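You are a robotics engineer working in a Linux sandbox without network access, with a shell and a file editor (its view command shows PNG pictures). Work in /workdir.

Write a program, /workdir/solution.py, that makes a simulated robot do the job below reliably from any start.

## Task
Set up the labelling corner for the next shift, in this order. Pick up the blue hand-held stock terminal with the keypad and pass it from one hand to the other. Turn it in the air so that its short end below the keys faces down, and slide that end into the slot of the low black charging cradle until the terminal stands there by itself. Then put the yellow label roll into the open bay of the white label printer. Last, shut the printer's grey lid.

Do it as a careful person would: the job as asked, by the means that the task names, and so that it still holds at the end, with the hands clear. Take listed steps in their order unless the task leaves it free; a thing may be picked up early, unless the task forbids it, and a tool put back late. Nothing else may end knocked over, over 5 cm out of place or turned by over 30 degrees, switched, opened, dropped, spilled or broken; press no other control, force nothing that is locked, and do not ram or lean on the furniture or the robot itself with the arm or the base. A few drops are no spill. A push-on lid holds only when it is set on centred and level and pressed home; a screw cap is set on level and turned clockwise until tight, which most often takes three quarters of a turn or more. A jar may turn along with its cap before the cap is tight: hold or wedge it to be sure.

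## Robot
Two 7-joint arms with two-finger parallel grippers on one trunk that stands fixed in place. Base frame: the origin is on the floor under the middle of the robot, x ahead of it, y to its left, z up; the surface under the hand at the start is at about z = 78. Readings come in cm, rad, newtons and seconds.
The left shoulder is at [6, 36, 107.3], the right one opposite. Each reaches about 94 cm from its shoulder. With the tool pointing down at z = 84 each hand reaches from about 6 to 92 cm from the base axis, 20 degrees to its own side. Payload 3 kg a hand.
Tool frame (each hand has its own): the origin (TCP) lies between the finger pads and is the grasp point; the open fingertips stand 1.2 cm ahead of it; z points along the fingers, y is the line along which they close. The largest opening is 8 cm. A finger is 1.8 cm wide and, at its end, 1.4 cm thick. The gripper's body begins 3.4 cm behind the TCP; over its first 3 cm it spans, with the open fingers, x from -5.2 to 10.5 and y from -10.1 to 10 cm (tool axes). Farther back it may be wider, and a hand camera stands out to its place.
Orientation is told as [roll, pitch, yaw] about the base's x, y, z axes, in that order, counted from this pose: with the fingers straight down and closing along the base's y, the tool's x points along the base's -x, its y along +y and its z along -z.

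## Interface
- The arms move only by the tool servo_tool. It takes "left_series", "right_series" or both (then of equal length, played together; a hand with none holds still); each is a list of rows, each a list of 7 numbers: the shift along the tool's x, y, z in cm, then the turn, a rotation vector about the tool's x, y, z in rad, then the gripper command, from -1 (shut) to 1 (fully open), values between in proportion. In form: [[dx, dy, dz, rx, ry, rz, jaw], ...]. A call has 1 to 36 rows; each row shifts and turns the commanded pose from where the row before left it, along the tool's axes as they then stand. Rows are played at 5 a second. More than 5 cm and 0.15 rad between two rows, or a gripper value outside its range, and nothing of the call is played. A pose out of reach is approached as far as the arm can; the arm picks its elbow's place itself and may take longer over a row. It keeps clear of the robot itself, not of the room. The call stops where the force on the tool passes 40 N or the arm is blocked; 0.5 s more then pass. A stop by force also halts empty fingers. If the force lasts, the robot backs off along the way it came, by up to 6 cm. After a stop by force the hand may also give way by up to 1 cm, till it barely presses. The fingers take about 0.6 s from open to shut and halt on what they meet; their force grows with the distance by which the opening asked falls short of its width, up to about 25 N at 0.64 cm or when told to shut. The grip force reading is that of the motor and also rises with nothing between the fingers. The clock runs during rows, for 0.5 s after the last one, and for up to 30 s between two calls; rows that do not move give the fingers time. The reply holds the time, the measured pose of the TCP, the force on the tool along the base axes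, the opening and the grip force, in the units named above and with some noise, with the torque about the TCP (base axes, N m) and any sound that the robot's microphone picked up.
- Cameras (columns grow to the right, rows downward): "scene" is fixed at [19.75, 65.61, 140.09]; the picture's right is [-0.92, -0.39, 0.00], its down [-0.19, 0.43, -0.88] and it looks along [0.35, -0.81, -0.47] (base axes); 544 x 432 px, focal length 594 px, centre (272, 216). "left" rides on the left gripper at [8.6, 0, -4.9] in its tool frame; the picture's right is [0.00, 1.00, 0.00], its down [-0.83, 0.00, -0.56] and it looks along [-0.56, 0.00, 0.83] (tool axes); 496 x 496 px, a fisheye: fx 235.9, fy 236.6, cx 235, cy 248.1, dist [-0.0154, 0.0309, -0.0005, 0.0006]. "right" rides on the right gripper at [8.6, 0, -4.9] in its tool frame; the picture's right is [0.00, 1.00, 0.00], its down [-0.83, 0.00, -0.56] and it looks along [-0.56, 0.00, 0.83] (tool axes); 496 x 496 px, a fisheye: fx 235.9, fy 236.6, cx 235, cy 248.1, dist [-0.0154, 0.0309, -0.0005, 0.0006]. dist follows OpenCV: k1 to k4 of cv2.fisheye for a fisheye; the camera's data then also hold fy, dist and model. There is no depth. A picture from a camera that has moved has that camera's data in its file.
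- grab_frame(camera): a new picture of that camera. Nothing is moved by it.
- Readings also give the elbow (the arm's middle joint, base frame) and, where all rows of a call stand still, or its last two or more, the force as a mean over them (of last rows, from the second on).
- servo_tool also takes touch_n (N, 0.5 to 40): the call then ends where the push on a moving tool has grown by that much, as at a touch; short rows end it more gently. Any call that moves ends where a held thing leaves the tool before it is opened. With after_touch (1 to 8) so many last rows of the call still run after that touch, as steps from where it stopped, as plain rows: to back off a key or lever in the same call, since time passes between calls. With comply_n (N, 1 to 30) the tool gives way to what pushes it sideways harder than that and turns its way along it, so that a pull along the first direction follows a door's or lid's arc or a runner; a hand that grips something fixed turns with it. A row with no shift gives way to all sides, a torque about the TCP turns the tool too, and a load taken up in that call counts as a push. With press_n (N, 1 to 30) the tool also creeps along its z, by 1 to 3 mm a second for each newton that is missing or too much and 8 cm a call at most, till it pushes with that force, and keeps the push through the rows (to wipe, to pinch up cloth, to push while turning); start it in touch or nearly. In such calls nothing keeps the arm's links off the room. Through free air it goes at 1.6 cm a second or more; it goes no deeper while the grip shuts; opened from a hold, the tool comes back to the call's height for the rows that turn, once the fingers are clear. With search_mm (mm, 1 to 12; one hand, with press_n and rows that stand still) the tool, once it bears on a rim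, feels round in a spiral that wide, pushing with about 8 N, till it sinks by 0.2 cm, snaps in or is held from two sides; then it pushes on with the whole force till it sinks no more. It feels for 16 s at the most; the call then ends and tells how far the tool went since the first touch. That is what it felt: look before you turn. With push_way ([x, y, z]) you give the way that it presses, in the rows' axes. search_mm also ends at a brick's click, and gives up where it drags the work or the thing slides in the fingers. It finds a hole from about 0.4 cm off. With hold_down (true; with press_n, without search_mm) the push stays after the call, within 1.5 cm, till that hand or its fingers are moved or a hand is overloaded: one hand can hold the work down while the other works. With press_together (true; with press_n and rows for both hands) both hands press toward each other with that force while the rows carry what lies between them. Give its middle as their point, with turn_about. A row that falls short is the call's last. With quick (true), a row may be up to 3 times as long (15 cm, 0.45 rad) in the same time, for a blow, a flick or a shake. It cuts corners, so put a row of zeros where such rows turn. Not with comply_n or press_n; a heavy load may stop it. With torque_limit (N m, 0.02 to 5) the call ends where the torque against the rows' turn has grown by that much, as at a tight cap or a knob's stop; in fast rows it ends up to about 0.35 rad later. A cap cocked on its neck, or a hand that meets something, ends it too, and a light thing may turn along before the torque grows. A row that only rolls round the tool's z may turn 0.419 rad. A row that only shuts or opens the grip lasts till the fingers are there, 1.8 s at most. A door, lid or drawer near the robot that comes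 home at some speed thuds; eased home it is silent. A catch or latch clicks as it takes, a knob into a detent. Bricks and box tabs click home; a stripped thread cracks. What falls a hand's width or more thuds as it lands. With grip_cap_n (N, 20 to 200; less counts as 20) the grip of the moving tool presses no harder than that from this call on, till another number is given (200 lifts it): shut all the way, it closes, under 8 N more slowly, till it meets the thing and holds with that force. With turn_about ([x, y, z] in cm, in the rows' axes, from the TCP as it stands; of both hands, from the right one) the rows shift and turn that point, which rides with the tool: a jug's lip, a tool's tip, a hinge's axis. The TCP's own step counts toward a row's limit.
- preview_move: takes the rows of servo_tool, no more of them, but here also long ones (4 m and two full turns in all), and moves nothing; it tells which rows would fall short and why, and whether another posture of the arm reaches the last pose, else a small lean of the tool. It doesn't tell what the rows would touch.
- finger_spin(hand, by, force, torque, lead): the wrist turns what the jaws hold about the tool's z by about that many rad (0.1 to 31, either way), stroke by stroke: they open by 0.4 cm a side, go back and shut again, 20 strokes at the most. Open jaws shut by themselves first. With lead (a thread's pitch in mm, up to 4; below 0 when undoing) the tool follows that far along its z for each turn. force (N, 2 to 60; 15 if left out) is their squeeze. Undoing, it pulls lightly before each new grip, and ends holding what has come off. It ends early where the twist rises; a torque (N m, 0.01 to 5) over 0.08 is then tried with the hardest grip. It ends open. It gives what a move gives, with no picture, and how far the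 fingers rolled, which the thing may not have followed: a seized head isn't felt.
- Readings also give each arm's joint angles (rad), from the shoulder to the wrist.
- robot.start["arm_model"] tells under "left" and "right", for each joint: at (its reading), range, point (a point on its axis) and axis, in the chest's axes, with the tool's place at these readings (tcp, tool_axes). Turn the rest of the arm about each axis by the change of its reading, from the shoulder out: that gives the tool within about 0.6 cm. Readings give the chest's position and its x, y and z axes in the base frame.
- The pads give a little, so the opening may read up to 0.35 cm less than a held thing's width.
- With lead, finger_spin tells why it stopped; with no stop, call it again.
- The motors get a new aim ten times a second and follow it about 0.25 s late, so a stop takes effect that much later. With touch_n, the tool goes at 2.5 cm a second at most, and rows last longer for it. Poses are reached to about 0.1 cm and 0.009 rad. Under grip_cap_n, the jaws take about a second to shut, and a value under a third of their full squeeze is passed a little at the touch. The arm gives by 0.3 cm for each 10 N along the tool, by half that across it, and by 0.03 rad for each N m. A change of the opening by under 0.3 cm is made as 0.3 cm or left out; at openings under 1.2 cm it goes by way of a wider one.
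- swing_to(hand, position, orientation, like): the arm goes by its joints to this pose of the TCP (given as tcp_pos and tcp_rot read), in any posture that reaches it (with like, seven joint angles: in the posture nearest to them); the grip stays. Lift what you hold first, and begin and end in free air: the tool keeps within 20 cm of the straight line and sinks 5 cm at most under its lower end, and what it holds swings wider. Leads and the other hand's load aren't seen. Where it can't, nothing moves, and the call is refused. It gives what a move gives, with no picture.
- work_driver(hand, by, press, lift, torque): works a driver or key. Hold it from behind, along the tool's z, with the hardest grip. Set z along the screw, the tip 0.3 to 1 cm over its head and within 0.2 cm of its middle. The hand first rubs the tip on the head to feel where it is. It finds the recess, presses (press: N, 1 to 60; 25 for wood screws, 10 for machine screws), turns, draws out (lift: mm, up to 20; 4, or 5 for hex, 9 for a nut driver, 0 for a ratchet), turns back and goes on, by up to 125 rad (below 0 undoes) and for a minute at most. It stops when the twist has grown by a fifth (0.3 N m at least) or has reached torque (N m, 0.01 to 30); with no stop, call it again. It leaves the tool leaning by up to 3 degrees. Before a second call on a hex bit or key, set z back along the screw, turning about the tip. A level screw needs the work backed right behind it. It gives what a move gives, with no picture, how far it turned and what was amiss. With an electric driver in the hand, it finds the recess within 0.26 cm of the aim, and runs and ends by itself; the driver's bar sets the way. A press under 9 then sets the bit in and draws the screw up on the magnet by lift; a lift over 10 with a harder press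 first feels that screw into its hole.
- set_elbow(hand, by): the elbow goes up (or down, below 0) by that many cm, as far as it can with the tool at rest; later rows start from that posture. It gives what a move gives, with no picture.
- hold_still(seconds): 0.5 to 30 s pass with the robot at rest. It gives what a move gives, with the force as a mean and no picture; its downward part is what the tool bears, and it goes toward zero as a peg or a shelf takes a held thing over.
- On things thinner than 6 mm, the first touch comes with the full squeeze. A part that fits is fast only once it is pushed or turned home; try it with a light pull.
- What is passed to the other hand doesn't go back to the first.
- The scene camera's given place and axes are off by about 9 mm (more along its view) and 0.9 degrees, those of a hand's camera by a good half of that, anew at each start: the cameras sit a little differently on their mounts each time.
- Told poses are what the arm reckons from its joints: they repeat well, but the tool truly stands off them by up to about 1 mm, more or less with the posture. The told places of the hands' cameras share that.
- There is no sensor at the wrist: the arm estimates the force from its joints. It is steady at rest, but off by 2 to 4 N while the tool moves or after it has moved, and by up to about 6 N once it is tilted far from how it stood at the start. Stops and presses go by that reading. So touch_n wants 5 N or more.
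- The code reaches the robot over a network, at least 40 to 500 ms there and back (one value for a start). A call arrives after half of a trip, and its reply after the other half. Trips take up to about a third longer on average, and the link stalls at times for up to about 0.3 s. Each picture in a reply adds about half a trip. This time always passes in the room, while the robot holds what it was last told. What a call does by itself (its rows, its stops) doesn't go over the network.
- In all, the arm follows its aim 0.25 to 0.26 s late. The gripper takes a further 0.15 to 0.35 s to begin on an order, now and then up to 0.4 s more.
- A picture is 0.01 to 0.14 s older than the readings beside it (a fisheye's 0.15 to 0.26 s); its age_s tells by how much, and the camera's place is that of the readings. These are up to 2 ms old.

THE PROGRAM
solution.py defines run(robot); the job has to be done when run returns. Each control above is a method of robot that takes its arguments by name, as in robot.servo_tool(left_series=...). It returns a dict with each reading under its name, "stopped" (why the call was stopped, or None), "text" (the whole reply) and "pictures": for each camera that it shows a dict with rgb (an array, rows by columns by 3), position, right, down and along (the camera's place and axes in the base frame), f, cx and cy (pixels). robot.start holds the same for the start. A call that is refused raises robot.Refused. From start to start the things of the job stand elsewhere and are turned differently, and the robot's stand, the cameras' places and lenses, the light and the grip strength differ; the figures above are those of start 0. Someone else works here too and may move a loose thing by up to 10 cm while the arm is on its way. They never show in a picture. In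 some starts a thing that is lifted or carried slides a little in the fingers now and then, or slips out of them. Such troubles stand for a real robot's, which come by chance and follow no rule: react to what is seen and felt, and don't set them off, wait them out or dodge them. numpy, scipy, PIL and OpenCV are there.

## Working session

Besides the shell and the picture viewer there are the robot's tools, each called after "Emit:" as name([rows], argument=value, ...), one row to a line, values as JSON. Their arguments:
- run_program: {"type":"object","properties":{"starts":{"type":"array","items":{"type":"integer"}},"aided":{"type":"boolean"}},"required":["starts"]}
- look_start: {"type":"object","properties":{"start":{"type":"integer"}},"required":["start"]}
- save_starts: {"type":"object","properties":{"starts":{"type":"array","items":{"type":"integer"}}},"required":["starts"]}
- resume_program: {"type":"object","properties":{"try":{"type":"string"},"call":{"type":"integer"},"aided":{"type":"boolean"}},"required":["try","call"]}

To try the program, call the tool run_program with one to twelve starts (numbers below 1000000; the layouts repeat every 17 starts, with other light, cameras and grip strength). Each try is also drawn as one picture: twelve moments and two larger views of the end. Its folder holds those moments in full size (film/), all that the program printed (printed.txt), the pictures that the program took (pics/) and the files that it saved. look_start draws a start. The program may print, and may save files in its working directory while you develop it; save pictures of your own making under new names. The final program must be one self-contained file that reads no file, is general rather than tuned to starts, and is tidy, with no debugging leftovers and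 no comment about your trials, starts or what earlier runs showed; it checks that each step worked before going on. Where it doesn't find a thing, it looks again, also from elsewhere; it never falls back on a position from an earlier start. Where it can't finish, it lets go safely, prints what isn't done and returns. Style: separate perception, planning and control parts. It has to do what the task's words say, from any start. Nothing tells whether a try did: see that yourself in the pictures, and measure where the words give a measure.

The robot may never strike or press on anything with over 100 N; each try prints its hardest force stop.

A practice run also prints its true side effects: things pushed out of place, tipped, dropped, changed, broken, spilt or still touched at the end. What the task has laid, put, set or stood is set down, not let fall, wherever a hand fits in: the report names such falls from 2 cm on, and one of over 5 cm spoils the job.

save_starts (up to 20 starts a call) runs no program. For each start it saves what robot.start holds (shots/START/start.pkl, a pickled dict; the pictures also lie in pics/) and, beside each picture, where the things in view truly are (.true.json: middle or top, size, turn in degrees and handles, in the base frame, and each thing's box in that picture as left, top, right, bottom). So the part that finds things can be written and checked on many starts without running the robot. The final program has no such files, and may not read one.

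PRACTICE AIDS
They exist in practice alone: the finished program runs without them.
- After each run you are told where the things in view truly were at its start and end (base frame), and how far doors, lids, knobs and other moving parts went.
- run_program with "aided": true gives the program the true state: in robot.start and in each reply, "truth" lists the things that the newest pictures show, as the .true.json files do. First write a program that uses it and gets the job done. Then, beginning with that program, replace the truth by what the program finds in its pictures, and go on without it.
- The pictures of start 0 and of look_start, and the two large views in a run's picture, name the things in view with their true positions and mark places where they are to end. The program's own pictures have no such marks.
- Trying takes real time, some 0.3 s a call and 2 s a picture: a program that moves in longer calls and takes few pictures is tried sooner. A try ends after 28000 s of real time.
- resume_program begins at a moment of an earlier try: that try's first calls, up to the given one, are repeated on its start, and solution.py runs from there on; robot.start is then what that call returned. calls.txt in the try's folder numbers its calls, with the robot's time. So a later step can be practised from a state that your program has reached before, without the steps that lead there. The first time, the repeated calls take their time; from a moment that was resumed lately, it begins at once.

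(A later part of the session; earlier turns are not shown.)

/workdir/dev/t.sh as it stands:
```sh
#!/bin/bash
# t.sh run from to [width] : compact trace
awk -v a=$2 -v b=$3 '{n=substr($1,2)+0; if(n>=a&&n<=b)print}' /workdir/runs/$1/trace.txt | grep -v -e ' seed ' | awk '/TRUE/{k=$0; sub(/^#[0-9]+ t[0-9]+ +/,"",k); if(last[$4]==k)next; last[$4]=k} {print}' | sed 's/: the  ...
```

```bash
cd /workdir; cat src/f_plan.py src/g_hand.py
```

```text
# ======================================================================================
# Planning
# ======================================================================================

MARGIN = 2.5
# The tool's turn about the vertical, from the arm's heading, in the middle of the wrist's range.
WRIST_MIDDLE = {"left": -np.pi / 4, "right": np.pi / 4}


def station(position, yaw=0.0, pitch=0.0, roll=0.0):
    return Pose(position, tool_axes(*np.radians([yaw, pitch, roll])))


# Poses high over the counter from which a hand's camera overlooks it, and where a hand waits.
LOOKOUTS = {
    "left": [station((52, 24, 108), -15, -8), station((62, 22, 104), -70, 5), station((58, 9, 104), 0, 10, -20),
             station((42, 12, 106), 0, 20), station((48, 0, 106), -30, 10)],
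    "right": [station((44, -20, 108), 0, 22), station((57, -24, 106), 0, -3), station((52, -14, 104), 60, 15),
              station((57, -2, 104), -25, 5), station((38, 2, 104), 20, 15), station((38, -32, 106), 0, 10)]}
FIRST_LOOKS = {"left": 3, "right": 4}
PARKING = {"left": station((44, 36, 112), -20), "right": station((42, -28, 112), 20)}

# A way to take a thing: the tool's pose in the thing's frame, the thing's width between the
# fingers, and how much less it is liked than the best one.
Grip = namedtuple("Grip", "tool width dislike")


def cheapest_first(options):
    """From pairs of a cost and an option, the options in the order of their costs."""
    return [option for _, option in sorted(options, key=lambda pair: pair[0])]


def box_points(low, high, gap=1.7):
    ticks = [np.linspace(a, b, int(np.ceil(abs(b - a) / gap)) + 1) for a, b in zip(low, high)]
    return np.stack(np.meshgrid(*ticks), -1).reshape(-1, 3)


def hand_points(opening, load=None, held=None):
    """Points all over a hand and what it holds, in the tool's frame."""
    parts = [box_points((-3.2, -10.2, -9.0), (3.2, 10.2, -3.4)), box_points((-5.2, -2.5, -9.0), (10.5, 2.5, -3.4)),
             box_points((-6.0, -6.0, -24.0), (6.0, 6.0, -12.0), 3.0)]
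    for side in (-1, 1):
        parts += [box_points((-0.9, side * opening / 2, -1.0), (0.9, side * (opening / 2 + 1.4), FINGERTIP)),
                  box_points((-1.0, side * opening / 2, -3.4), (1.0, side * (opening / 2 + 2.6), -2.0))]
    if load:
        parts.append(held @ body_points(load))
    return np.concatenate(parts)


def body_points(shape):
    half = TERMINAL_HALF if shape is TERMINAL else np.array([2.7, 2.7, ROLL_HALF])
    return box_points(-half, half)


def between(start, end, step, swing):
    """Poses from start (left out) to end, at most `step` cm and `swing` rad apart."""
    rotvec = rotvec_of(end.R @ start.R.T)
    count = max(1, int(np.ceil(max(np.linalg.norm(end.p - start.p) / step, np.linalg.norm(rotvec) / swing))))
    return [Pose(start.p + part * (end.p - start.p), turn(part * rotvec) @ start.R)
            for part in np.arange(1, count + 1) / count]


def crowding(world, poses, points, without=()):
    """0 where the points keep their margin from everything at all these poses, else more."""
    cloud = np.concatenate([pose @ points for pose in poses])
    into_counter = max(0.0, COUNTER_Z + 0.15 - cloud[:, 2].min())
    return (np.clip(MARGIN - world.gaps(cloud, without), 0.0, None) ** 2).sum() + 100 * into_counter


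def arm_span(side, pose):
    """How far the wrist is from the shoulder with the tool at this pose."""
    way = pose @ [0.0, 0.0, -WRIST_BEHIND] - SHOULDERS[side]
    along = way @ pose.R[:, 2]
    return np.hypot(along, np.linalg.norm(way - along * pose.R[:, 2]) - WRIST_BESIDE)


def within_reach(side, pose):
    """The pose, shifted level if it would leave the arm all but stretched or folded."""
    span = arm_span(side, pose)
    lack = np.clip(span, ARM_FOLDED + 3.0, ARM_STRETCHED - 1.0) - span
    return pose.shifted(1.15 * lack * unit((pose.p - SHOULDERS[side]) * [1, 1, 0]))


def easiest_yaw(side, pose):
    return heading(pose.p - SHOULDERS[side]) + WRIST_MIDDLE[side]


def wrist_yaw(side, pose):
    """The tool's turn about the vertical, counted so that it doesn't jump within the wrist's range."""
    _, _, sine, cosine = Rotation.from_matrix(pose.R @ TOOL_DOWN).as_quat()
    return wrapped(2 * np.arctan2(sine, cosine), easiest_yaw(side, pose) - np.pi)


def arm_strain(side, pose):
    """0 where the arm is at ease; from 1 on it would be stretched, folded or wrung too far."""
    span, twist = arm_span(side, pose), abs(wrist_yaw(side, pose) - easiest_yaw(side, pose))
    return max(0.0, 1 - (ARM_STRETCHED - span) / 1.5, 1 - (span - ARM_FOLDED) / 4.0, (twist - 1.9) / 0.7)


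def turning_stops(side, start, end):
    """The stops on the way to `end` that keep a wide turn within the wrist's range."""
    swing = wrist_yaw(side, end) - wrist_yaw(side, start)
    count = int(np.ceil(abs(swing) / 1.9))
    parts = np.arange(1, count) / count
    return [Pose(start.p + part * (end.p - start.p), turn(part * swing * Z) @ start.R) for part in parts] + [end]


def clear_way(world, side, start, end, points):
    """Stops that lead from start to end, rising as little as keeps the hand off everything."""
    ways = []
    for rise in (0.0, 2.0, 4.0, 7.0, 10.0, 14.0, 19.0, 25.0):
        height = min(start.p[2], end.p[2]) + rise
        first, last = (within_reach(side, pose.at_height(height)) if height > pose.p[2] else pose
                       for pose in (start, end))
        stops = [first] + turning_stops(side, first, last)
        crossing = [pose for a, b in zip(stops, stops[1:]) for pose in between(a, b, 2.5, 0.2)]
        cost = crowding(world, crossing, points)
        ways.append((cost + 0.08 * rise, stops + [end]))
        if cost == 0:
            break
    return cheapest_first(ways)[0]


def lookouts_over(point):
    x, y = np.clip(point[:2], (36, -30), (66, 22))
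    return [station((x - 2, y - 4, COUNTER_Z + 25), 10, 6), station((x + 2, y + 4, COUNTER_Z + 25), -10, 6)]


def lookout_at_end(world, side, camera):
    """Puts a hand's camera a little way out from that end of the terminal which shows best."""
    found = []
    for way in (world.poses[TERMINAL], world.poses[TERMINAL].flipped(Z)):
        x, y, _ = way @ [-TERMINAL_HALF[0] - 12.0, 0.0, 0.0]
        lookout = within_reach(side, station((max(x + 7.5, 28.0), y, COUNTER_Z + 23), 0, 10))
        found.append((-world.plainness_of_foot(way, (lookout @ camera).p), lookout))
    return cheapest_first(found)[0]


def backed_off(tool, distance):
    """The tool's pose raised as steeply as it can be without sweeping the fingers sideways."""
    closing = tool.R[:, 1]
    return tool.shifted(distance * unit(Z - closing[2] * closing))


def terminal_grips(places, leans, camera_sides=(-X,)):
    """Grips from every side of the terminal, in its frame; those on its faces keep off the keys."""
    grips = []
    for up, camera_side, rise in product((Z, -Z, Y, -Y), camera_sides, (0.0, 0.2, 0.5)):
        width, top = (2 * TERMINAL_HALF[1], 0.5) if up[2] else (2 * TERMINAL_HALF[2], 1.8)
        axes = np.column_stack([camera_side, np.cross(camera_side, up), -up])
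        for (i, along), (j, lean) in product(enumerate(places), enumerate(leans)):
            if up[2] or not KEYPAD[0] < along < KEYPAD[1]:
                tool = Pose(along * X + (top + rise) * up, axes @ turn(np.radians(lean) * Y))
                grips.append(Grip(tool, width, 0.3 * (i + j) + 2 * rise))
    return grips


# The first hand leaves the screen end free, the second one takes that end and so leaves the foot free.
PASSING_GRIPS = terminal_grips((-1.2, -2.5, -4.0, -5.8), (0, -8))
TAKING_GRIPS = [Grip(Pose((TERMINAL_HALF[0] - 2.6) * X, np.column_stack([side * Y, -side * Z, -X])),
                     2 * TERMINAL_HALF[2], 1.0 - side) for side in (1, -1)]
DOCKING_GRIPS = terminal_grips((4.6, 5.5), (38, 30, 20, 55, 70)) + TAKING_GRIPS
ANY_GRIPS = terminal_grips((0.0, 2.5, -2.5, 4.6, -4.6, 6.0, -6.0), (0, 20, 38, -12), (-X, X))


def roll_grips(pose, liked_yaw):
    """Shallow grips, because the fingers reach only a little way into the bay.

    Close to the shoulder the hand has to lean outwards.
    """
    core = pose.R[:, 2] * np.sign(pose.R[2, 2] or 1.0)
    if core[2] > 0.7:
        up, ways = core, [(yaw, 0.6, 0.8 * abs(wrapped(yaw - liked_yaw))) for yaw in ALL_YAWS]
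    else:
        up, ways = unit(Z - core[2] * core), [(heading(core) + quarters * np.pi / 2, depth, dislike) for
                                              quarters, depth, dislike in ((1, 0.9, 0), (3, 0.9, 0), (0, 2.3, 3), (2, 2.3, 3))]
    return [Grip(pose.inverse() @ Pose(pose.p + (ROLL_HALF - depth) * up, tipping(Z, up) @ tool_axes(yaw, lean)),
                 2 * ROLL_RADIUS, dislike + 10 * lean) for yaw, depth, dislike in ways for lean in (0.0, 0.17, 0.26, 0.35)]


def ranked_grips(world, side, shape, grips):
    """The grips that the hand has room and reach for, the roomiest and best liked first."""
    points = hand_points(FULL_OPENING)
    found = []
    for grip in grips:
        tool = world.poses[shape] @ grip.tool
        if tool.R[2, 2] > -0.3 or abs(tool.R[2, 1]) > 0.75:
            continue
        descent = [backed_off(tool, distance) for distance in (0, 3, 6, 10)]
        strain = max(arm_strain(side, pose) for pose in descent)
        if strain < 1 and world.has_room(np.concatenate([pose @ points for pose in descent])):
            found.append((grip.dislike + 3 * strain + crowding(world, descent, points, [shape]), grip))
    return cheapest_first(found)


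def meetings(world, held):
    """Where to pass the terminal, low over bare counter: its pose and the left hand's grip, the best first."""
    if held.inverse().p[0] > 0.6:
        return []
    giver_points, taker_points = hand_points(FULL_OPENING, TERMINAL, held), hand_points(FULL_OPENING)
    found = []
    for x, y, height, quarters, grip in product((42, 38, 46, 34), (0, 4, -4, 8, -8), (11, 16), range(4), TAKING_GRIPS):
        axes = turn(np.radians(25) * X) @ turn(np.pi / 2 * Z) @ turn(quarters * np.pi / 2 * X)
        terminal = Pose((x, y, COUNTER_Z + height), axes)
        giver, taker = terminal @ held.inverse(), terminal @ grip.tool
        strain = max(arm_strain("right", giver), arm_strain("left", taker))
        if giver.R[2, 2] > -0.3 or strain >= 1:
            continue
        cost = (crowding(world, [giver], giver_points) + crowding(world, [taker, taker.nudged([0, 0, -7, 0, 0, 0])], taker_points)
                + 0.3 * crowding(world, [Pose((x, y, COUNTER_Z + 2), turn(np.pi / 2 * Z))], body_points(TERMINAL)))
        found.append((cost + grip.dislike + 3 * strain + 0.04 * np.hypot(x - 42, y) + 0.2 * height, (terminal, grip)))
    return cheapest_first(found)


def docking_stops(world, seat, held):
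    """Tool poses: upright well before the cradle, just before it, over the slot, and seated."""
    cradle = world.poses[CRADLE]
    seated = cradle @ seat @ held.inverse()
    over = seated.shifted((SLOT_MOUTH - SLOT_FLOOR + 1.0) * Z)
    ahead = cradle.R[:, 0]
    return [over.shifted(-22 * ahead - 2 * Z), over.shifted(-4 * ahead + 2 * Z), over, seated]


def room_to_dock(world, seat, held):
    """Whether the hand stays above the terminal, and off everything else, as it lets go."""
    seated = docking_stops(world, seat, held)[-1]
    return seated.R[2, 2] < -0.2 and arm_strain("left", seated) < 1 and world.has_room(seated @ hand_points(FULL_OPENING))


def watching_pose(world):
    """Where the right hand's camera sees the cradle, and the face of a terminal in it or over it."""
    return world.poses[CRADLE] @ station((-19, -12, 26), 32, -28)


def loading_stops(world, held, short_by):
    """Tool poses: low before the printer, higher there, over the bay, and with the roll on the bay's floor."""
    printer = world.poses[PRINTER]
    axes = printer.R @ TOOL_DOWN
    core = np.abs(held.R[:, 2]).clip(0, 1)
    length, _, height = ROLL_HALF * core + ROLL_RADIUS * np.sqrt(1 - core ** 2)
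    middle = -min(short_by, BAY_HALF - length - 0.35)
    down = Pose(printer @ [middle, 0.0, BAY_FLOOR + height] - axes @ held.p, axes)
    over = down.shifted((BAY_RIM - BAY_FLOOR + 1.8) * Z)
    ahead = printer.R[:, 0]
    return [down.shifted(-23 * ahead + 2.5 * Z), over.shifted(-17 * ahead), over, down]


def lid_contact(printer, angle, radius, off, across, axes):
    """The tool's pose with its fingertips `off` above the lid's outer face."""
    return Pose(lid_pose(printer, angle) @ [-radius, across, off] - FINGERTIP * axes[:, 2], axes)


def lid_strokes(printer, side):
    """Ways to hook shut fingers behind the open lid and draw it down, the plainest first."""
    own_side = 1 if side == "left" else -1
    for pitch, yaw, across in ((-25, 0, 0), (-30, 15, 2), (-38, 20, 3), (-45, 25, 3)):
        def stop(angle, off):
            part = min(1.0, angle / np.radians(70))
            axes = printer.R @ tool_axes(*np.radians([-own_side * yaw * part, pitch * part]))
            return lid_contact(printer, angle, 10.2, off, own_side * across * part, axes)
        behind = stop(LID_OPEN, 2.8)
        yield [behind.shifted(4.5 * Z), behind] + [stop(np.radians(a), 1.5) for a in (90, 70, 50, 30, 10)]


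def laying_places(world, side, shape, held):
    """Tool poses that lay a held thing on bare counter, the roomiest and handiest first."""
    flat = flattened(shape, Pose(R=TOOL_DOWN @ held.R))
    points = hand_points(FULL_OPENING, shape, held)
    surroundings = box_points((-10.0, -10.0, COUNTER_Z + 3.0), (10.0, 10.0, COUNTER_Z + 3.0))
    found = []
    for x, y, yaw in product((42, 37, 47), (4, 0, -4, 8, -8), ALL_YAWS[::4]):
        lying = Pose((x, y, 0.0), turn(yaw * Z)) @ flat
        tool, next_grip = lying @ held.inverse(), Pose(lying.p, tool_axes(lying.yaw))
        cost = crowding(world, [tool.shifted(0.5 * Z)], points) + 0.5 * crowding(world, [Pose((x, y, 0))], surroundings)
        found.append((cost + 8 * arm_strain(side, tool) + 5 * arm_strain(side, next_grip)
                      + 0.2 * abs(wrist_yaw(side, next_grip)) + 0.04 * np.hypot(x - 42, y), tool))
    return cheapest_first(found)


# ======================================================================================
# Control: one hand
# ======================================================================================

# The longest shift and turn of a row.
BRISK, STEADY, SLOW, CREEP = (3.5, 0.13), (2.2, 0.1), (0.8, 0.06), (0.25, 0.03)
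MOST_ROWS = 36
LIGHT_TOUCH = 8.0


class Setback(Exception):
    """Something went wrong that another attempt may mend."""


class Slip(Setback):
    """A thing has left the fingers."""


class Hand:
    """Moves one arm, takes its pictures and keeps track of what it holds."""

    def __init__(self, robot, side, last_places):
        self.robot, self.side, self.reply, self.last_places = robot, side, robot.start, last_places
        self.mount = Mount(robot.start["pictures"][side], self.pose)
        self.asked_opening = FULL_OPENING
        self.load = self.held = self.load_width = None
        self.heard_click = False
        self.easy_posture = list(robot.start[f"{side}_joint angles"])

    @property
    def pose(self):
        roll, pitch, yaw = self.reply[f"{self.side}_tcp_rot"]
        return Pose(self.reply[f"{self.side}_tcp_pos"], tool_axes(yaw, pitch, roll))

    @property
    def opening(self):
        return self.reply[f"{self.side}_grip_width"]

    @property
    def points(self):
        return hand_points(self.opening, self.load, self.held)

    @property
    def tangled(self):
        return np.abs(np.subtract(self.reply[f"{self.side}_joint angles"], self.easy_posture)).max() > 1.2

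    @property
    def sees_load_edge_on(self):
        return self.load is TERMINAL and abs(self.held.R[1, 2]) > 0.7

    def _rows(self, poses):
        jaw = 2 * self.asked_opening / FULL_OPENING - 1
        return [[*map(float, a.twist_to(b)), float(jaw)] for a, b in zip([self.pose] + poses, poses)]

    def _note(self, reply):
        self.reply = reply
        self.heard_click |= "click" in str(reply.get("heard"))
        if self.load:
            self.last_places[self.load] = self.pose.p
        if self.load and self.opening < self.load_width - 0.8:
            lost, self.load = self.load, None
            raise Slip(f"the {lost.name} slipped out of the {self.side} hand")

    def _play(self, poses, **options):
        """Plays one call and tells whether it ran to its end."""
        try:
            reply = self.robot.servo_tool(**{f"{self.side}_series": self._rows(poses)}, **options)
        except self.robot.Refused as refusal:
            raise Setback(f"a move of the {self.side} hand was refused ({refusal})") from None
        trace("play", self.side, len(poses), poses[-1], options, reply)
        self._note(reply)
        return not reply["stopped"]

    def can_reach(self, *stops):
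        poses = [pose for a, b in zip([self.pose, *stops], stops) for pose in between(a, b, 25.0, 1.0)]
        try:
            reply = self.robot.preview_move(**{f"{self.side}_series": self._rows(poses)})
        except self.robot.Refused:
            return False
        trace("preview", self.side, stops[-1], reply["text"])
        return "fall short" not in reply["text"]

    def feel(self, *stops, pace=SLOW, touch=LIGHT_TOUCH):
        """Moves through the stops until something is touched, and tells whether it was."""
        poses = [pose for a, b in zip([self.pose, *stops], stops) if not a.near(b, 0.03, 0.003)
                 for pose in between(a, b, *pace)]
        options = {"touch_n": touch} if touch else {}
        for first in range(0, len(poses), MOST_ROWS):
            if not self.pose.near(poses[first], pace[0] + 1.2, pace[1] + 0.018):
                poses.insert(first, between(self.pose, poses[first], *pace)[0])
            if not self._play(poses[first:first + MOST_ROWS], **options):
                return True
            if not self.pose.near(poses[first:first + MOST_ROWS][-1], 2.0, 0.15):
                raise Setback(f"the {self.side} hand fell short of where it should go")
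        return False

    def go(self, *stops, pace=None):
        """Moves through free air to the last stop."""
        pace = pace or (STEADY if self.load else BRISK)
        stopped = self.feel(*stops, pace=pace, touch=None)
        if not stopped and self.pose.near(stops[-1], 2.0, 0.15) and not self.pose.near(stops[-1], 0.2, 0.015):
            stopped = self.feel(stops[-1], pace=pace, touch=None)
        if stopped or not self.pose.near(stops[-1], 1.0, 0.06):
            raise Setback(f"the {self.side} hand didn't get where it should")

    def unwind(self, goal):
        """Swings the arm to the goal by its joints, into a posture like the one that it began with."""
        orientation = Rotation.from_matrix(goal.R @ TOOL_DOWN).as_euler("xyz")
        with suppress(self.robot.Refused):
            self._note(self.robot.swing_to(hand=self.side, position=goal.p.tolist(),
                                           orientation=orientation.tolist(), like=self.easy_posture))
            trace("swing", self.side, self.pose, np.array(self.reply[f"{self.side}_joint angles"]))

    def rise(self, by, pace=None):
        self.go(self.pose.shifted(by * Z), pace=pace)

    def press(self, force, rows=6, **options):
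        self._play([self.pose] * rows, press_n=force, **options)

    def set_opening(self, opening):
        """Opens or shuts the fingers; a stop halts them, so the order may have to be given again."""
        self.load, self.asked_opening = None, opening
        for _ in range(3):
            if abs(self.opening - opening) < 0.1 or self._play([self.pose] * 4):
                return

    def take(self, shape, held, width):
        """Shuts the fingers, the last bit from close by, and tells whether they hold something of that width."""
        self.set_opening(width + 0.4)
        self.set_opening(0.0)
        if abs(self.opening - width) > 0.45 or self.reply[f"{self.side}_grasp_force"] < 8.0:
            return False
        self.load, self.held, self.load_width = shape, held, self.opening
        return True

    def look(self, pause=0.5):
        self._note(self.robot.hold_still(seconds=pause))
        picture = self.robot.grab_frame(camera=self.side)["pictures"][self.side]
        return View(picture, self.mount, self.pose, self.opening)
```

```bash
cd /workdir; cat src/h_job.py; cat dev/shim.py dev/s.sh
```

```text
# ======================================================================================
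# Control: the job
# ======================================================================================

ATTEMPTS = 6


class Impasse(Exception):
    """The job can't be carried on."""


class Job:
    """The right hand picks things up and shuts the lid; the left one takes over and docks the terminal."""

    def __init__(self, robot):
        self.world = World()
        self.left, self.right = (Hand(robot, side, self.world.last_places) for side in HANDS)
        self.failed_grips = []
        self.passed = self.latched = False

    # ---- Getting about and looking ---------------------------------------------------

    def way(self, hand, goal):
        return clear_way(self.world, hand.side, hand.pose, goal, hand.points)

    def travel(self, hand, goal):
        hand.go(*self.way(hand, goal))

    def park(self, hand):
        if not hand.pose.near(PARKING[hand.side], 2.0, 0.2):
            self.travel(hand, PARKING[hand.side])

    def make_room_for(self, hand):
        self.park(self.left if hand is self.right else self.right)

    def look_from(self, hand, pose):
        self.travel(hand, within_reach(hand.side, pose))
        return hand.look()

    def locate(self, hand, shape):
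        """Looks for a thing that is lost, first where it last was, then from one place after the other."""
        self.make_room_for(hand)
        near, views = self.world.last_places.get(shape), []
        for pose in ([] if near is None else lookouts_over(near)) + LOOKOUTS[hand.side]:
            views.append(self.look_from(hand, pose))
            if len(views) > 1 and self.world.find(shape, views[-2:]):
                return
        raise Impasse(f"the {shape.name} isn't to be found where it can be taken or used")

    def check_load(self, hand, witness=None):
        """Looks how the held thing lies in the fingers now, and gives the views."""
        views = [hand.look()] + ([witness.look()] if witness else [])
        if witness or not hand.sees_load_edge_on:
            hand.held = pose_in_hand(hand.load, views, hand.held, self.world.solids([hand.load]))
        return views

    def survey(self):
        views = []
        for hand in (self.left, self.right):
            self.make_room_for(hand)
            hand.set_opening(FULL_OPENING)
            own = [self.look_from(hand, pose) for pose in LOOKOUTS[hand.side][:FIRST_LOOKS[hand.side]]]
            seat_camera(own)
            views += own
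        for shape in self.world.take_stock(views):
            self.locate(self.left if shape is CRADLE else self.right, shape)
        self.world.map_clutter(views)

    # ---- Picking up and laying down --------------------------------------------------

    def get_ready(self, hand, shape):
        self.make_room_for(hand)
        hand.set_opening(FULL_OPENING)
        if shape not in self.world.poses:
            self.locate(hand, shape)

    def choose_grip(self, hand, shape, grips, suits=lambda held: True):
        """The best grip within reach that suits what comes next and hasn't failed before, or None."""
        pose = self.world.poses[shape]
        grips = [grip for grip in grips if not any((pose @ grip.tool).near(tool, 0.9, 0.2) for tool in self.failed_grips)]
        for grip in ranked_grips(self.world, hand.side, shape, grips)[:20]:
            tool = pose @ grip.tool
            if hand.can_reach(*self.way(hand, backed_off(tool, 10.0)), tool) and suits(grip.tool.inverse()):
                return grip
        return None

    def stays_put(self, shape, view):
        """Whether a view taken on the way to a thing shows it where the grip was planned for."""
        planned = self.world.poses[shape]
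        if not self.world.find(shape, [view]):
            self.world.lose(shape)
        elif planned.near(self.world.poses[shape], 1.0, 0.12):
            return True
        print(f"The {shape.name} isn't where it was; planning anew.")
        return False

    def descend_on(self, hand, shape, grip):
        """Brings the open fingers round a thing, looking twice on the way, and tells whether they got there."""
        self.travel(hand, backed_off(self.world.poses[shape] @ grip.tool, 10.0))
        for start, end in ((10.0, 3.5), (3.3, 0.0)):
            view = hand.look()
            if not self.stays_put(shape, view):
                return False
            if end:
                self.world.review(ROLL if shape is TERMINAL else PRINTER, view)
            tool = self.world.poses[shape] @ grip.tool
            goal = backed_off(tool, end)
            if hand.feel(backed_off(tool, start), goal) and not hand.pose.near(goal, 0.5, 0.05):
                print(f"The {hand.side} hand met something on its way to the {shape.name}.")
                self.failed_grips.append(tool)
                return False
        return True

    def pick(self, hand, shape, grip):
        """One attempt to take a resting thing and lift it clear."""
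        if grip is None:
            if not self.failed_grips:
                raise Impasse(f"the {shape.name} lies where the {hand.side} hand can't take it")
            self.failed_grips.clear()
            return
        lift_end = backed_off(self.world.poses[shape] @ grip.tool, 10.0)
        if self.descend_on(hand, shape, grip):
            if hand.take(shape, grip.tool.inverse(), grip.width):
                self.check_load(hand)
                if hand.held.near(grip.tool.inverse(), 1.0, 0.15):
                    self.world.lose(shape)
                    hand.rise(4.5)
                    return
            print(f"The {hand.side} hand got no proper hold of the {shape.name}.")
            self.failed_grips.append(hand.pose)
            hand.set_opening(FULL_OPENING)
        hand.go(lift_end, pace=STEADY)

    def lay_down(self, hand):
        shape, held = hand.load, hand.held
        for place in laying_places(self.world, hand.side, shape, held)[:20]:
            way = self.way(hand, place.shifted(3 * Z))
            if hand.can_reach(*way, place):
                hand.go(*way)
                hand.feel(place.shifted(-1.0 * Z), pace=CREEP, touch=6.0)
                hand.set_opening(FULL_OPENING)
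                self.world.poses[shape] = place @ held
                hand.rise(10.0, STEADY)
                return
        raise Impasse(f"there is no place to lay the {shape.name} down")

    # ---- The terminal ----------------------------------------------------------------

    def tell_ends_apart(self, hand):
        """The terminal's back is plain, so its contacts have to show which end is which."""
        self.world.settle_ends(self.look_from(hand, lookout_at_end(self.world, hand.side, hand.mount.told)))

    def hold_terminal(self, hand, grips, plan_for):
        """Gets the terminal into a grip for which there is a plan, and gives that plan.

        Where it lies badly for such a grip, it is first taken anyhow and laid in the open.
        """
        for _ in range(ATTEMPTS):
            if hand.load:
                plan = plan_for(hand.held)
                if plan:
                    return plan
                print("This grip on the terminal won't do; laying it down to take it anew.")
                self.lay_down(hand)
            self.get_ready(hand, TERMINAL)
            if self.world.poses[TERMINAL].R[2, 2] < 0.7:
                self.tell_ends_apart(hand)
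            self.pick(hand, TERMINAL, self.choose_grip(hand, TERMINAL, grips, plan_for)
                      or self.choose_grip(hand, TERMINAL, ANY_GRIPS))
        raise Impasse(f"the {hand.side} hand gets no proper hold of the terminal")

    def offer_terminal(self):
        """Holds the terminal out where the left hand can take it, and gives that hand's grip."""
        giver = self.right
        for terminal, grip in self.hold_terminal(giver, PASSING_GRIPS, lambda held: meetings(self.world, held))[:20]:
            way, tool = self.way(giver, terminal @ giver.held.inverse()), terminal @ grip.tool
            if giver.can_reach(*way):
                giver.go(*way)
                if self.left.can_reach(*self.way(self.left, tool.nudged([0, 0, -9, 0, 0, 0])), tool):
                    return grip
        self.lay_down(giver)
        raise Setback("the hands found no place to meet")

    def pass_terminal(self):
        giver, taker = self.right, self.left
        self.make_room_for(giver)
        taker.set_opening(5.4)
        grip = self.offer_terminal()

        def short_of_grip(distance):
            return (giver.pose @ giver.held @ grip.tool).nudged([0, 0, -distance, 0, 0, 0])

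        self.check_load(giver)
        self.travel(taker, short_of_grip(9.0))
        self.check_load(giver)
        taker.go(short_of_grip(4.6))
        self.check_load(giver)
        taker.feel(short_of_grip(4.4), short_of_grip(0.0))
        if not (taker.pose.near(short_of_grip(0.0), 1.0, 0.1) and taker.take(TERMINAL, grip.tool.inverse(), grip.width)):
            taker.set_opening(5.4)
            taker.go(taker.pose.nudged([0, 0, -8, 0, 0, 0]))
            raise Setback("the left hand missed the terminal")
        self.passed = True
        giver.set_opening(FULL_OPENING)
        giver.go(giver.pose.nudged([0, 0, -8, 0, 0, 0]), pace=STEADY)

    def seat_within_reach(self, held):
        for seat in SEATS:
            stops = docking_stops(self.world, seat, held)
            if room_to_dock(self.world, seat, held) and self.left.can_reach(
                    *turning_stops("left", self.left.pose, stops[0]), *stops[1:]):
                return seat
        return None

    def bring_terminal_to_cradle(self):
        """Turns the terminal upright, carries it to the cradle, and gives the seat that it is meant for."""
        hand, world = self.left, self.world
        self.make_room_for(hand)
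        for _ in range(ATTEMPTS):
            seat, planned = self.hold_terminal(hand, DOCKING_GRIPS, self.seat_within_reach), world.poses[CRADLE]
            self.travel(hand, docking_stops(world, seat, hand.held)[0])
            views = self.check_load(hand)
            if hand.sees_load_edge_on and not world.find(CRADLE, views):
                world.lose(CRADLE)
                self.locate(self.right, CRADLE)
                self.make_room_for(hand)
            elif planned.near(world.poses[CRADLE], 2.0, 0.2):
                before = docking_stops(world, seat, hand.held)[1]
                hand.go(before.shifted(-8 * planned.R[:, 0]), before)
                return seat
        raise Impasse("the left hand can't bring the terminal to the cradle")

    def slide_terminal_in(self, seat):
        hand, world, witness = self.left, self.world, None
        watch = watching_pose(world)
        if hand.sees_load_edge_on and self.right.can_reach(*self.way(self.right, watch)):
            witness = self.right
            self.travel(witness, watch)

        def stops_after_a_look():
            views = self.check_load(hand, witness)
            if witness and not world.follow(CRADLE, views, placed(TERMINAL, hand.pose @ hand.held)):
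                raise Setback("the cradle isn't where it was")
            return docking_stops(world, seat, hand.held)

        for attempt in range(4):
            _, before, over, _ = stops_after_a_look()
            hand.go(before, over.shifted(0.2 * (before.p - over.p)), pace=SLOW)
            _, before, over, seated = stops_after_a_look()
            hand.feel(over, seated.shifted(-0.8 * Z), pace=(0.5, 0.04))
            if attempt >= 2 and not hand.pose.near(seated, 0.6, 0.1):
                hand.press(10.0, search_mm=6.0, push_way=[float(part) for part in -Z @ hand.pose.R])
            self.check_load(hand, witness)
            if (hand.pose @ hand.held).near(world.poses[CRADLE] @ seat, 0.7, 0.12):
                return
            print("The terminal didn't go down into the slot; lining it up again.")
            hand.go(hand.pose.at_height(before.p[2]), before, pace=SLOW)
        raise Impasse("the terminal doesn't go into the slot")

    def dock_terminal(self):
        hand = self.left
        if not self.passed:
            self.pass_terminal()
        elif not hand.load and self.docked():
            return
        self.slide_terminal_in(self.bring_terminal_to_cradle())
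        hand.set_opening(min(hand.opening + 2.8, FULL_OPENING))
        hand.go(hand.pose.nudged([0, 0, -6, 0, 0, 0]), pace=SLOW)
        hand.rise(4.0)
        if not self.docked():
            raise Setback("the terminal doesn't stand in the cradle")

    def docked(self):
        """Looks whether the terminal stands in the cradle, if need be from a second place."""
        if self.right.pose.near(watching_pose(self.world), 3.0, 0.2):
            if self.world.terminal_is_docked([self.right.look()]):
                return True
        self.make_room_for(self.left)
        for pose in (self.world.poses[CRADLE] @ station((-16, 0, 28), 0, -17), LOOKOUTS["left"][0]):
            view = self.look_from(self.left, pose)
            if self.world.terminal_is_docked([view]):
                return True
            self.world.find(CRADLE, [view])
        return False

    # ---- The roll and the lid --------------------------------------------------------

    def hold_roll(self):
        """Gives the hand that holds the roll: the right one, unless only the left one can take it."""
        for _ in range(ATTEMPTS):
            for hand in (self.right, self.left):
                if hand.load:
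                    return hand
            self.get_ready(self.right, ROLL)
            grips = roll_grips(self.world.poses[ROLL], self.world.poses[PRINTER].yaw)
            for hand in (self.right, self.left):
                grip = self.choose_grip(hand, ROLL, grips)
                if grip:
                    self.get_ready(hand, ROLL)
                    break
            self.pick(hand, ROLL, grip)
        raise Impasse("neither hand gets a proper hold of the roll")

    def lower_roll(self, hand):
        world = self.world
        for short_by in (0.5, 1.1):
            low, before, over, bottom = loading_stops(world, hand.held, short_by)
            if hand.can_reach(*turning_stops(hand.side, hand.pose, before), over, bottom):
                break
        self.travel(hand, low if hand.pose.p[2] < before.p[2] - 1.0 else before)
        hand.go(before, over)
        world.find(PRINTER, self.check_load(hand))
        _, before, over, bottom = loading_stops(world, hand.held, short_by)
        hand.go(over)
        rim = world.poses[PRINTER].p[2] + BAY_RIM
        hand.feel(bottom.at_height(rim + 1.0))
        hand.feel(bottom.shifted(-0.3 * Z), pace=CREEP, touch=6.0)
        if hand.pose.p[2] > rim - 0.3:
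            hand.go(over, pace=SLOW)
            hand.go(before)
            raise Setback("the roll didn't go down into the bay")
        hand.rise(0.4, CREEP)
        hand.set_opening(hand.opening + 0.5)
        hand.go(hand.pose.at_height(over.p[2]), pace=SLOW)

    def loaded(self):
        self.make_room_for(self.right)
        printer = self.world.poses[PRINTER]
        return any(self.world.roll_is_in_bay([self.look_from(self.right, printer @ pose)])
                   for pose in (station((0, 0, 19)), station((-1, 0, 26), 0, -12)))

    def load_roll(self):
        lost = ROLL not in self.world.poses and not (self.right.load or self.left.load)
        if lost and self.world.over_printer(self.world.last_places[ROLL]) and self.loaded():
            return
        self.lower_roll(self.hold_roll())
        if not self.loaded():
            raise Setback("the roll isn't in the bay")

    def shut_lid(self):
        hand, printer = self.right, self.world.poses[PRINTER]
        hand.set_opening(0.0)
        for stroke in lid_strokes(printer, hand.side):
            if hand.can_reach(*self.way(hand, stroke[0]), *stroke[1:]):
                break
        else:
            raise Impasse("the lid is out of reach")
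        self.travel(hand, stroke[0])
        hand.feel(stroke[1])
        hand.heard_click = self.latched
        hand.feel(*stroke[2:], touch=20.0)
        axes = printer.R @ TOOL_DOWN
        hand.go(lid_contact(printer, 0.15, 10.6, 1.2, 0.0, axes), pace=SLOW)
        hand.feel(lid_contact(printer, 0.0, 10.6, -0.6, 0.0, axes), pace=CREEP)
        for force in (14.0, 22.0, 30.0):
            if not hand.heard_click:
                hand.press(force)
        if not hand.heard_click:
            hand.feel(hand.pose.shifted(-1.5 * Z), pace=CREEP, touch=None)
        self.latched = hand.heard_click
        hand.rise(6.0, SLOW)
        hand.set_opening(FULL_OPENING)
        view = self.look_from(hand, printer @ station((-12, 0, 24), 0, -6))
        if not (self.world.lid_looks_shut([view]) and self.latched):
            raise Setback("the lid hasn't latched")
        self.world.lid_angle = 0.0

    # ---- Seeing it through -----------------------------------------------------------

    def persist(self, step):
        """Repeats a step after setbacks; a slip is no sign of a bad plan, so it counts for less."""
        patience = ATTEMPTS
        while True:
            try:
                return step()
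            except Setback as setback:
                patience -= 0.25 if isinstance(setback, Slip) else 1.0
                if patience <= 0:
                    raise Impasse(str(setback)) from None
                print(f"Setback: {setback}; trying again.")
                self.withdraw()

    def withdraw(self):
        """Takes the empty hands out of the way of whatever has come down, and their arms out of any tangle."""
        for hand in (self.right, self.left):
            if hand.load:
                continue
            with suppress(Setback):
                if hand.pose.p[2] < COUNTER_Z + 24:
                    hand.go(hand.pose.nudged([0, 0, -4, 0, 0, 0]), pace=STEADY)
                hand.go(within_reach(hand.side, hand.pose.at_height(max(hand.pose.p[2], COUNTER_Z + 31))))
                if hand.can_reach(*self.way(hand, PARKING[hand.side])):
                    self.park(hand)
            if hand.pose.p[2] > COUNTER_Z + 26 and (hand.tangled or not hand.pose.near(PARKING[hand.side], 2.0, 0.2)):
                hand.unwind(PARKING[hand.side])

    def leave_safely(self):
        """Lays whatever is still held on bare counter, and takes the hands away."""
        for hand in (self.left, self.right):
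            if hand.load:
                self.withdraw()
                with suppress(Setback, Impasse):
                    self.lay_down(hand)
        self.withdraw()


def run(robot):
    job = Job(robot)
    steps = [("looking over the counter", job.survey), ("docking the terminal", job.dock_terminal),
             ("loading the roll", job.load_roll), ("shutting the lid", job.shut_lid)]
    try:
        while steps:
            job.persist(steps[0][1])
            steps.pop(0)
        print("Done: the terminal stands in its cradle, the roll is in the printer and the lid is shut.")
    except Impasse as impasse:
        print(f"Stopped because {impasse}. Not done: {', '.join(name for name, _ in steps)}.")
    job.leave_safely()


# ---- development shim ----
import pickle as _pickle, traceback as _tb, builtins as _b
np.set_printoptions(precision=2, suppress=True, linewidth=250)
_LOG = []; _CALLS = [0]; _T = [0.0]
def _fmt(x):
    if isinstance(x, Pose):
        e = Rotation.from_matrix(x.R).as_euler('xyz', degrees=True) if x.R[2, 2] > 0.2 or abs(x.R[2, 0]) > 0.95 else Rotation.from_matrix(x.R @ TOOL_DOWN).as_euler('xyz', degrees=True)
        return '<%.2f %.2f %.2f|%.1f %.1f %.1f>' % (*x.p, *e)
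    if isinstance(x, (float, np.floating)): return '%.2f' % x
    if isinstance(x, tuple): return '(' + ' '.join(map(_fmt, x)) + ')'
    if isinstance(x, np.ndarray) and x.size > 100: return '[..]'
    return str(x)
def trace(*a):
    if a[0] == 'play':
        _, s, n, goal, opt, r = a
        a = ('play', s, n, goal, opt or '', 'err', np.array(r[s + '_tcp_pos']) - goal.p, 'w', r[s + '_grip_width'], 'F', np.array(r[s + '_force']), (r['stopped'] or '')[:75], r.get('heard') or '')
    if a[0] == 'preview': a = (*a[:3], 'ok' if 'fall short' not in a[3] else a[3].replace('\n', ' ')[:260])
    if a[0] == 'clutter': np.save('clutter.npy', a[1].astype(np.uint8))
    with open('trace.txt', 'a') as f: _b.print('#%d t%.0f' % (_CALLS[0], _T[0]), *map(_fmt, a), file=f)
def print(*a):
    _b.print(*a); trace('PRINT', *a)
class _Spy:
    def __init__(s, robot): s._r = robot; s.start = robot.start; s.Refused = robot.Refused; _LOG.append(('start', {}, robot.start))
    def __getattr__(s, name):
        def call(**kw):
            try: r = getattr(s._r, name)(**kw)
            except s._r.Refused as e:
                _LOG.append((name, kw, str(e))); trace('REFUSED', name, str(e)[:300]); raise
            _CALLS[0] += 1; _T[0] = r.get('t', _T[0]); _LOG.append((name, kw, r))
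            for t in r.get('truth') or []:
                if t['name'] in ('stock terminal', 'label roll'): trace('   TRUE', t['name'], t['centre'], t['yaw'], t['tilt'])
            return r
        return call
_run = run
def run(robot):
    try: _run(_Spy(robot))
    except Exception: trace(_tb.format_exc()); raise
    finally: _pickle.dump(_LOG, open('calls.pkl', 'wb'))
#!/bin/bash
# s.sh run from to [width] : trace without the chatter
/workdir/dev/t.sh $1 $2 $3 ${4:-150} | grep -v -e 'flip?' -e 'preview.* ok$' -e 'docked?' -e propped -e clutter | sed "s/ err \[[-0-9. ]*\] w/ w/; s/{'touch_n': \([0-9]*\).0}/T\1/; s/stock terminal/term/; s/ t[0-9]* / /"
```

```bash
cd /workdir; grep -n "cradle isn't" runs/014_start23/trace.txt; cat runs/014_start23/printed.txt; cat dev/t.sh; cat dev/runs.py
```

```text
213:#66 t94 PRINT Setback: the cradle isn't where it was; trying again.
Setback: the cradle isn't where it was; trying again.
Setback: the terminal slipped out of the left hand; trying again.
Setback: the terminal slipped out of the left hand; trying again.
Done: the terminal stands in its cradle, the roll is in the printer and the lid is shut.
#!/bin/bash
# t.sh run from to [width] : compact trace
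awk -v a=$2 -v b=$3 '{n=substr($1,2)+0; if(n>=a&&n<=b)print}' /workdir/runs/$1/trace.txt | grep -v -e ' seed ' | awk '/TRUE/{k=$0; sub(/^#[0-9]+ t[0-9]+ +/,"",k); if(last[$4]==k)next; last[$4]=k} {print}' | sed 's/: the force on the tool changed by.*//; s/  */ /g; s/-0\.0\b/0/g' | cut -c1-${4:-170}
exec(open('/workdir/dev/data.py').read())
VERB=[False]
def _fmt(x):
    if isinstance(x, Pose):
        e = Rotation.from_matrix(x.R).as_euler('xyz', degrees=True) if x.R[2, 2] > 0.2 or abs(x.R[2, 0]) > 0.95 else Rotation.from_matrix(x.R @ TOOL_DOWN).as_euler('xyz', degrees=True)
        return '<%.2f %.2f %.2f|%.1f %.1f %.1f>' % (*x.p, *e)
    if isinstance(x, (float, np.floating)): return '%.2f' % x
    if isinstance(x, tuple): return '(' + ' '.join(map(_fmt, x)) + ')'
    if isinstance(x, np.ndarray) and x.size > 100: return '[..]'
    return str(x)
def P(*a): print(*map(_fmt,a))
def trace(*a):
    if VERB[0]: P(*a)
def load_calls(run, calibrate=True):
    """views by call number (as in trace), and a calibrated World"""
    log=pickle.load(open(f'/workdir/runs/{run}/calls.pkl','rb'))
    st=log[0][2]; M={c:Mount(st['pictures'][c],tcp(st,c)) for c in HANDS}
    V={}; n=0; last=st
    for name,kw,r in log[1:]:
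        if isinstance(r,str): continue
        n+=1
        if name=='grab_frame':
            c=kw['camera']
            if c=='scene': continue
            pic=r['pictures'][c]; v=View(pic,M[c],tcp(last,c),last[c+'_grip_width']); v.cam=c; v.rgb=pic['rgb']; v.st=last; v.n=n
            v.truth={t['name']:t for t in (r.get('truth') or [])}
            V[n]=v
        elif 'left_tcp_pos' in r: last=r
    w=World(); ov=list(V.values())[:7]
    if calibrate:
        for c in HANDS: seat_camera([v for v in ov if v.cam==c])
        w.take_stock(ov)
    return V,w
```

```bash
cd /workdir; dev/s.sh 014_start23 52 110 170; ls runs/014_start23 runs/014_start23/pics | head -60
```

```text
#52 TRUE term [42.1, -3.9, 89.1] 0.00 65
#52 TRUE label roll [25.4, -5.3, 81.1] -97.00 0
#52 play right 4 <42.03 -5.31 89.00|-0.2 -24.9 90.3> w 8.01 F [-1.2 -0.2 1.2] 
#53 TRUE term [42.1, -3.9, 89.0] 0.00 65
#53 play right 4 <42.03 -8.67 96.24|-0.1 -25.0 90.3> w 8.01 F [-0.2 0.8 -1.1] 
#54 TRUE term [42.0, -3.9, 89.0] 0.00 65
#54 play right 10 <42.00 -28.00 112.00|0 0.0 20.0> w 8.01 F [-0.4 0.9 0. ] 
#55 TRUE term [42.1, -3.9, 89.0] 0.00 65
#56 TRUE term [53.0, 14.9, 90.0] -90.00 0
#56 play left 19 <53.00 15.01 95.11|0.1 0 -90.2> w 2.42 F [ 0.7 -1.4 -3.7] 
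#58 follow cradle 1 0.82 <75.32 14.81 77.94|0 -0.1 0.0>
#59 TRUE term [71.3, 14.8, 94.0] -90.00 0
#59 play left 10 <71.30 14.81 99.13|0.1 0 -90.0> w 2.42 F [ 0.1 -0.7 -3.3] 
#61 play right 10 <56.29 2.82 103.92|-0.1 -28.0 32.1> w 8.01 F [-0.9 0.3 -0.5] 
#62 TRUE term [71.3, 14.7, 94.0] -90.00 0
#62 play right 1 <56.29 2.82 103.92|-0.1 -28.0 32.1> w 8.01 F [-1.1 1.2 -1. ] 
#66 in hand terminal 2 0.89 [-0.33 -0.02 0. 0. 0. -0.01]
#66 follow cradle 2 0.58 <75.18 14.88 77.93|0 -0.1 0.2>
#66 PRINT Setback: the cradle isn't where it was; trying again.
#67 play right 2 <56.30 2.74 109.00|0.0 -28.1 32.2> w 8.01 F [-0.4 1.6 -1. ] 
#69 TRUE term [71.3, 14.8, 94.0] -90.00 0
#69 play right 10 <42.00 -28.00 112.00|0.0 0.0 20.0> w 8.01 F [1.5 0.4 0.8] 
#70 TRUE term [71.3, 14.7, 94.0] -90.00 0
#70 swing right <42.02 -28.01 112.00|0.1 0.0 19.9> [-0.16 -0.63 0.32 2.51 0.2 1.24 -0.31]
#72 TRUE term [53.3, 14.8, 90.4] -90.00 1
#72 play left 10 <53.30 14.86 95.45|0.1 -0.4 -90.0> w 2.42 F [ 1.5 -0.4 -3.4] 
#73 TRUE term [53.3, 14.8, 90.4] -90.00 0
#74 follow cradle 1 0.83 <75.28 14.85 77.94|0 -0.1 -0.1>
#75 TRUE term [56.8, 15.1, 79.6] -109.00 89
#75 play left 9 <71.27 14.92 99.47|0.1 -0.4 -90.1> w 0.00 F [ 0.2 0.2 -0.1] stopped in row 9 (left hand): the held thing left the tool; the comma
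#75 PRINT Setback: the terminal slipped out of the left hand; trying again.
#76 TRUE term [56.5, 15.1, 79.5] -113.00 91
#77 TRUE term [56.6, 15.1, 79.3] -115.00 90
#77 play left 2 <71.23 14.96 103.57|0.1 -0.6 -89.9> w 0.00 F [ 1.3 1.3 -0.6] 
#78 play left 2 <71.26 14.96 109.00|0.1 -0.5 -89.9> w 0.00 F [-0.1 -0.2 -1.7] 
#80 play left 10 <44.00 36.00 112.00|0.0 0.0 -20.0> w 0.00 F [ 1.6 -1. -0.8] 
#81 play left 8 <59.25 14.89 105.92|0 -17.1 0> w 0.00 F [ 1.7 0.7 -1.2] 
#82 play left 1 <59.25 14.89 105.92|0 -17.1 0> w 0.00 F [ 0.4 -0.2 -1.1] 
#84 follow cradle 1 0.92 <74.97 14.98 77.95|0 -0.1 -0.2>
#85 play left 4 <52.00 24.00 108.00|0.0 -8.0 -15.0> w 0.00 F [ 0.5 0.9 -2. ] 
#87 follow cradle 1 0.84 <74.95 14.91 77.95|0 -0.1 -0.1>
#88 play left 4 <52.07 23.89 108.02|-0.1 -8.0 -15.2> w 7.94 F [ 0.6 0.1 -2.1] 
#89 play left 6 <64.00 10.92 103.00|0.0 6.0 10.0> w 7.94 F [0.7 0.5 0.5] 
#92 play left 3 <68.00 18.92 103.00|0 6.0 -10.0> w 7.94 F [ 1.9 0.1 -1.4] 
#95 play left 8 <46.14 23.48 101.00|0.0 10.0 0.0> w 7.94 F [ 0.4 0.4 -0.2] 
#97 brass -0.01
#97 brass 0.01
#100 play left 30 <51.55 17.45 89.71|0 30.0 155.0> w 7.94 F [ 1.2 -0.8 -1.9] 
#102 follow terminal 1 1.00 <56.55 15.04 79.21|0.0 0 -24.8>
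#103 play left 10 <51.56 17.35 83.21|0 30.0 155.2> T8 w 7.94 F [ 0.8 0.6 -1.4] 
#105 follow terminal 1 0.86 <56.46 15.09 79.22|0.0 0 -24.9>
#106 play left 6 <51.47 17.40 79.72|0 30.0 155.1> T8 w 7.94 F [ 0.7 -0.2 0.3] 
#107 play left 4 <51.48 17.44 79.81|0.1 30.1 154.8> w 7.35 F [ 0.7 -0.2 0.4] 
#108 play left 4 <51.48 17.45 79.80|0.1 30.1 154.8> w 7.00 F [ 0.9 -0.2 0.4] 
#110 in hand terminal 1 1.00 [-0.13 0. -0.17 0. -0. 0. ]
runs/014_start23:
calls.pkl
calls.txt
clutter.npy
film
film.png
pics
printed.txt
solution.py
trace.txt

runs/014_start23/pics:
000_left.json
000_left.png
000_right.json
000_right.png
000_scene.json
000_scene.png
004_left.json
004_left.png
008_left.json
008_left.png
012_left.json
012_left.png
017_right.json
017_right.png
020_right.json
020_right.png
024_right.json
024_right.png
028_right.json
028_right.png
034_right.json
034_right.png
038_right.json
038_right.png
044_right.json
044_right.png
051_right.json
051_right.png
055_right.json
055_right.png
058_right.json
058_right.png
071_left.json
071_left.png
078_left.json
078_left.png
080_right.json
080_right.png
090_left.json
090_left.png
102_left.json
102_left.png
105_left.json
105_left.png
110_left.json
110_left.png
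113_left.json
113_left.png
```

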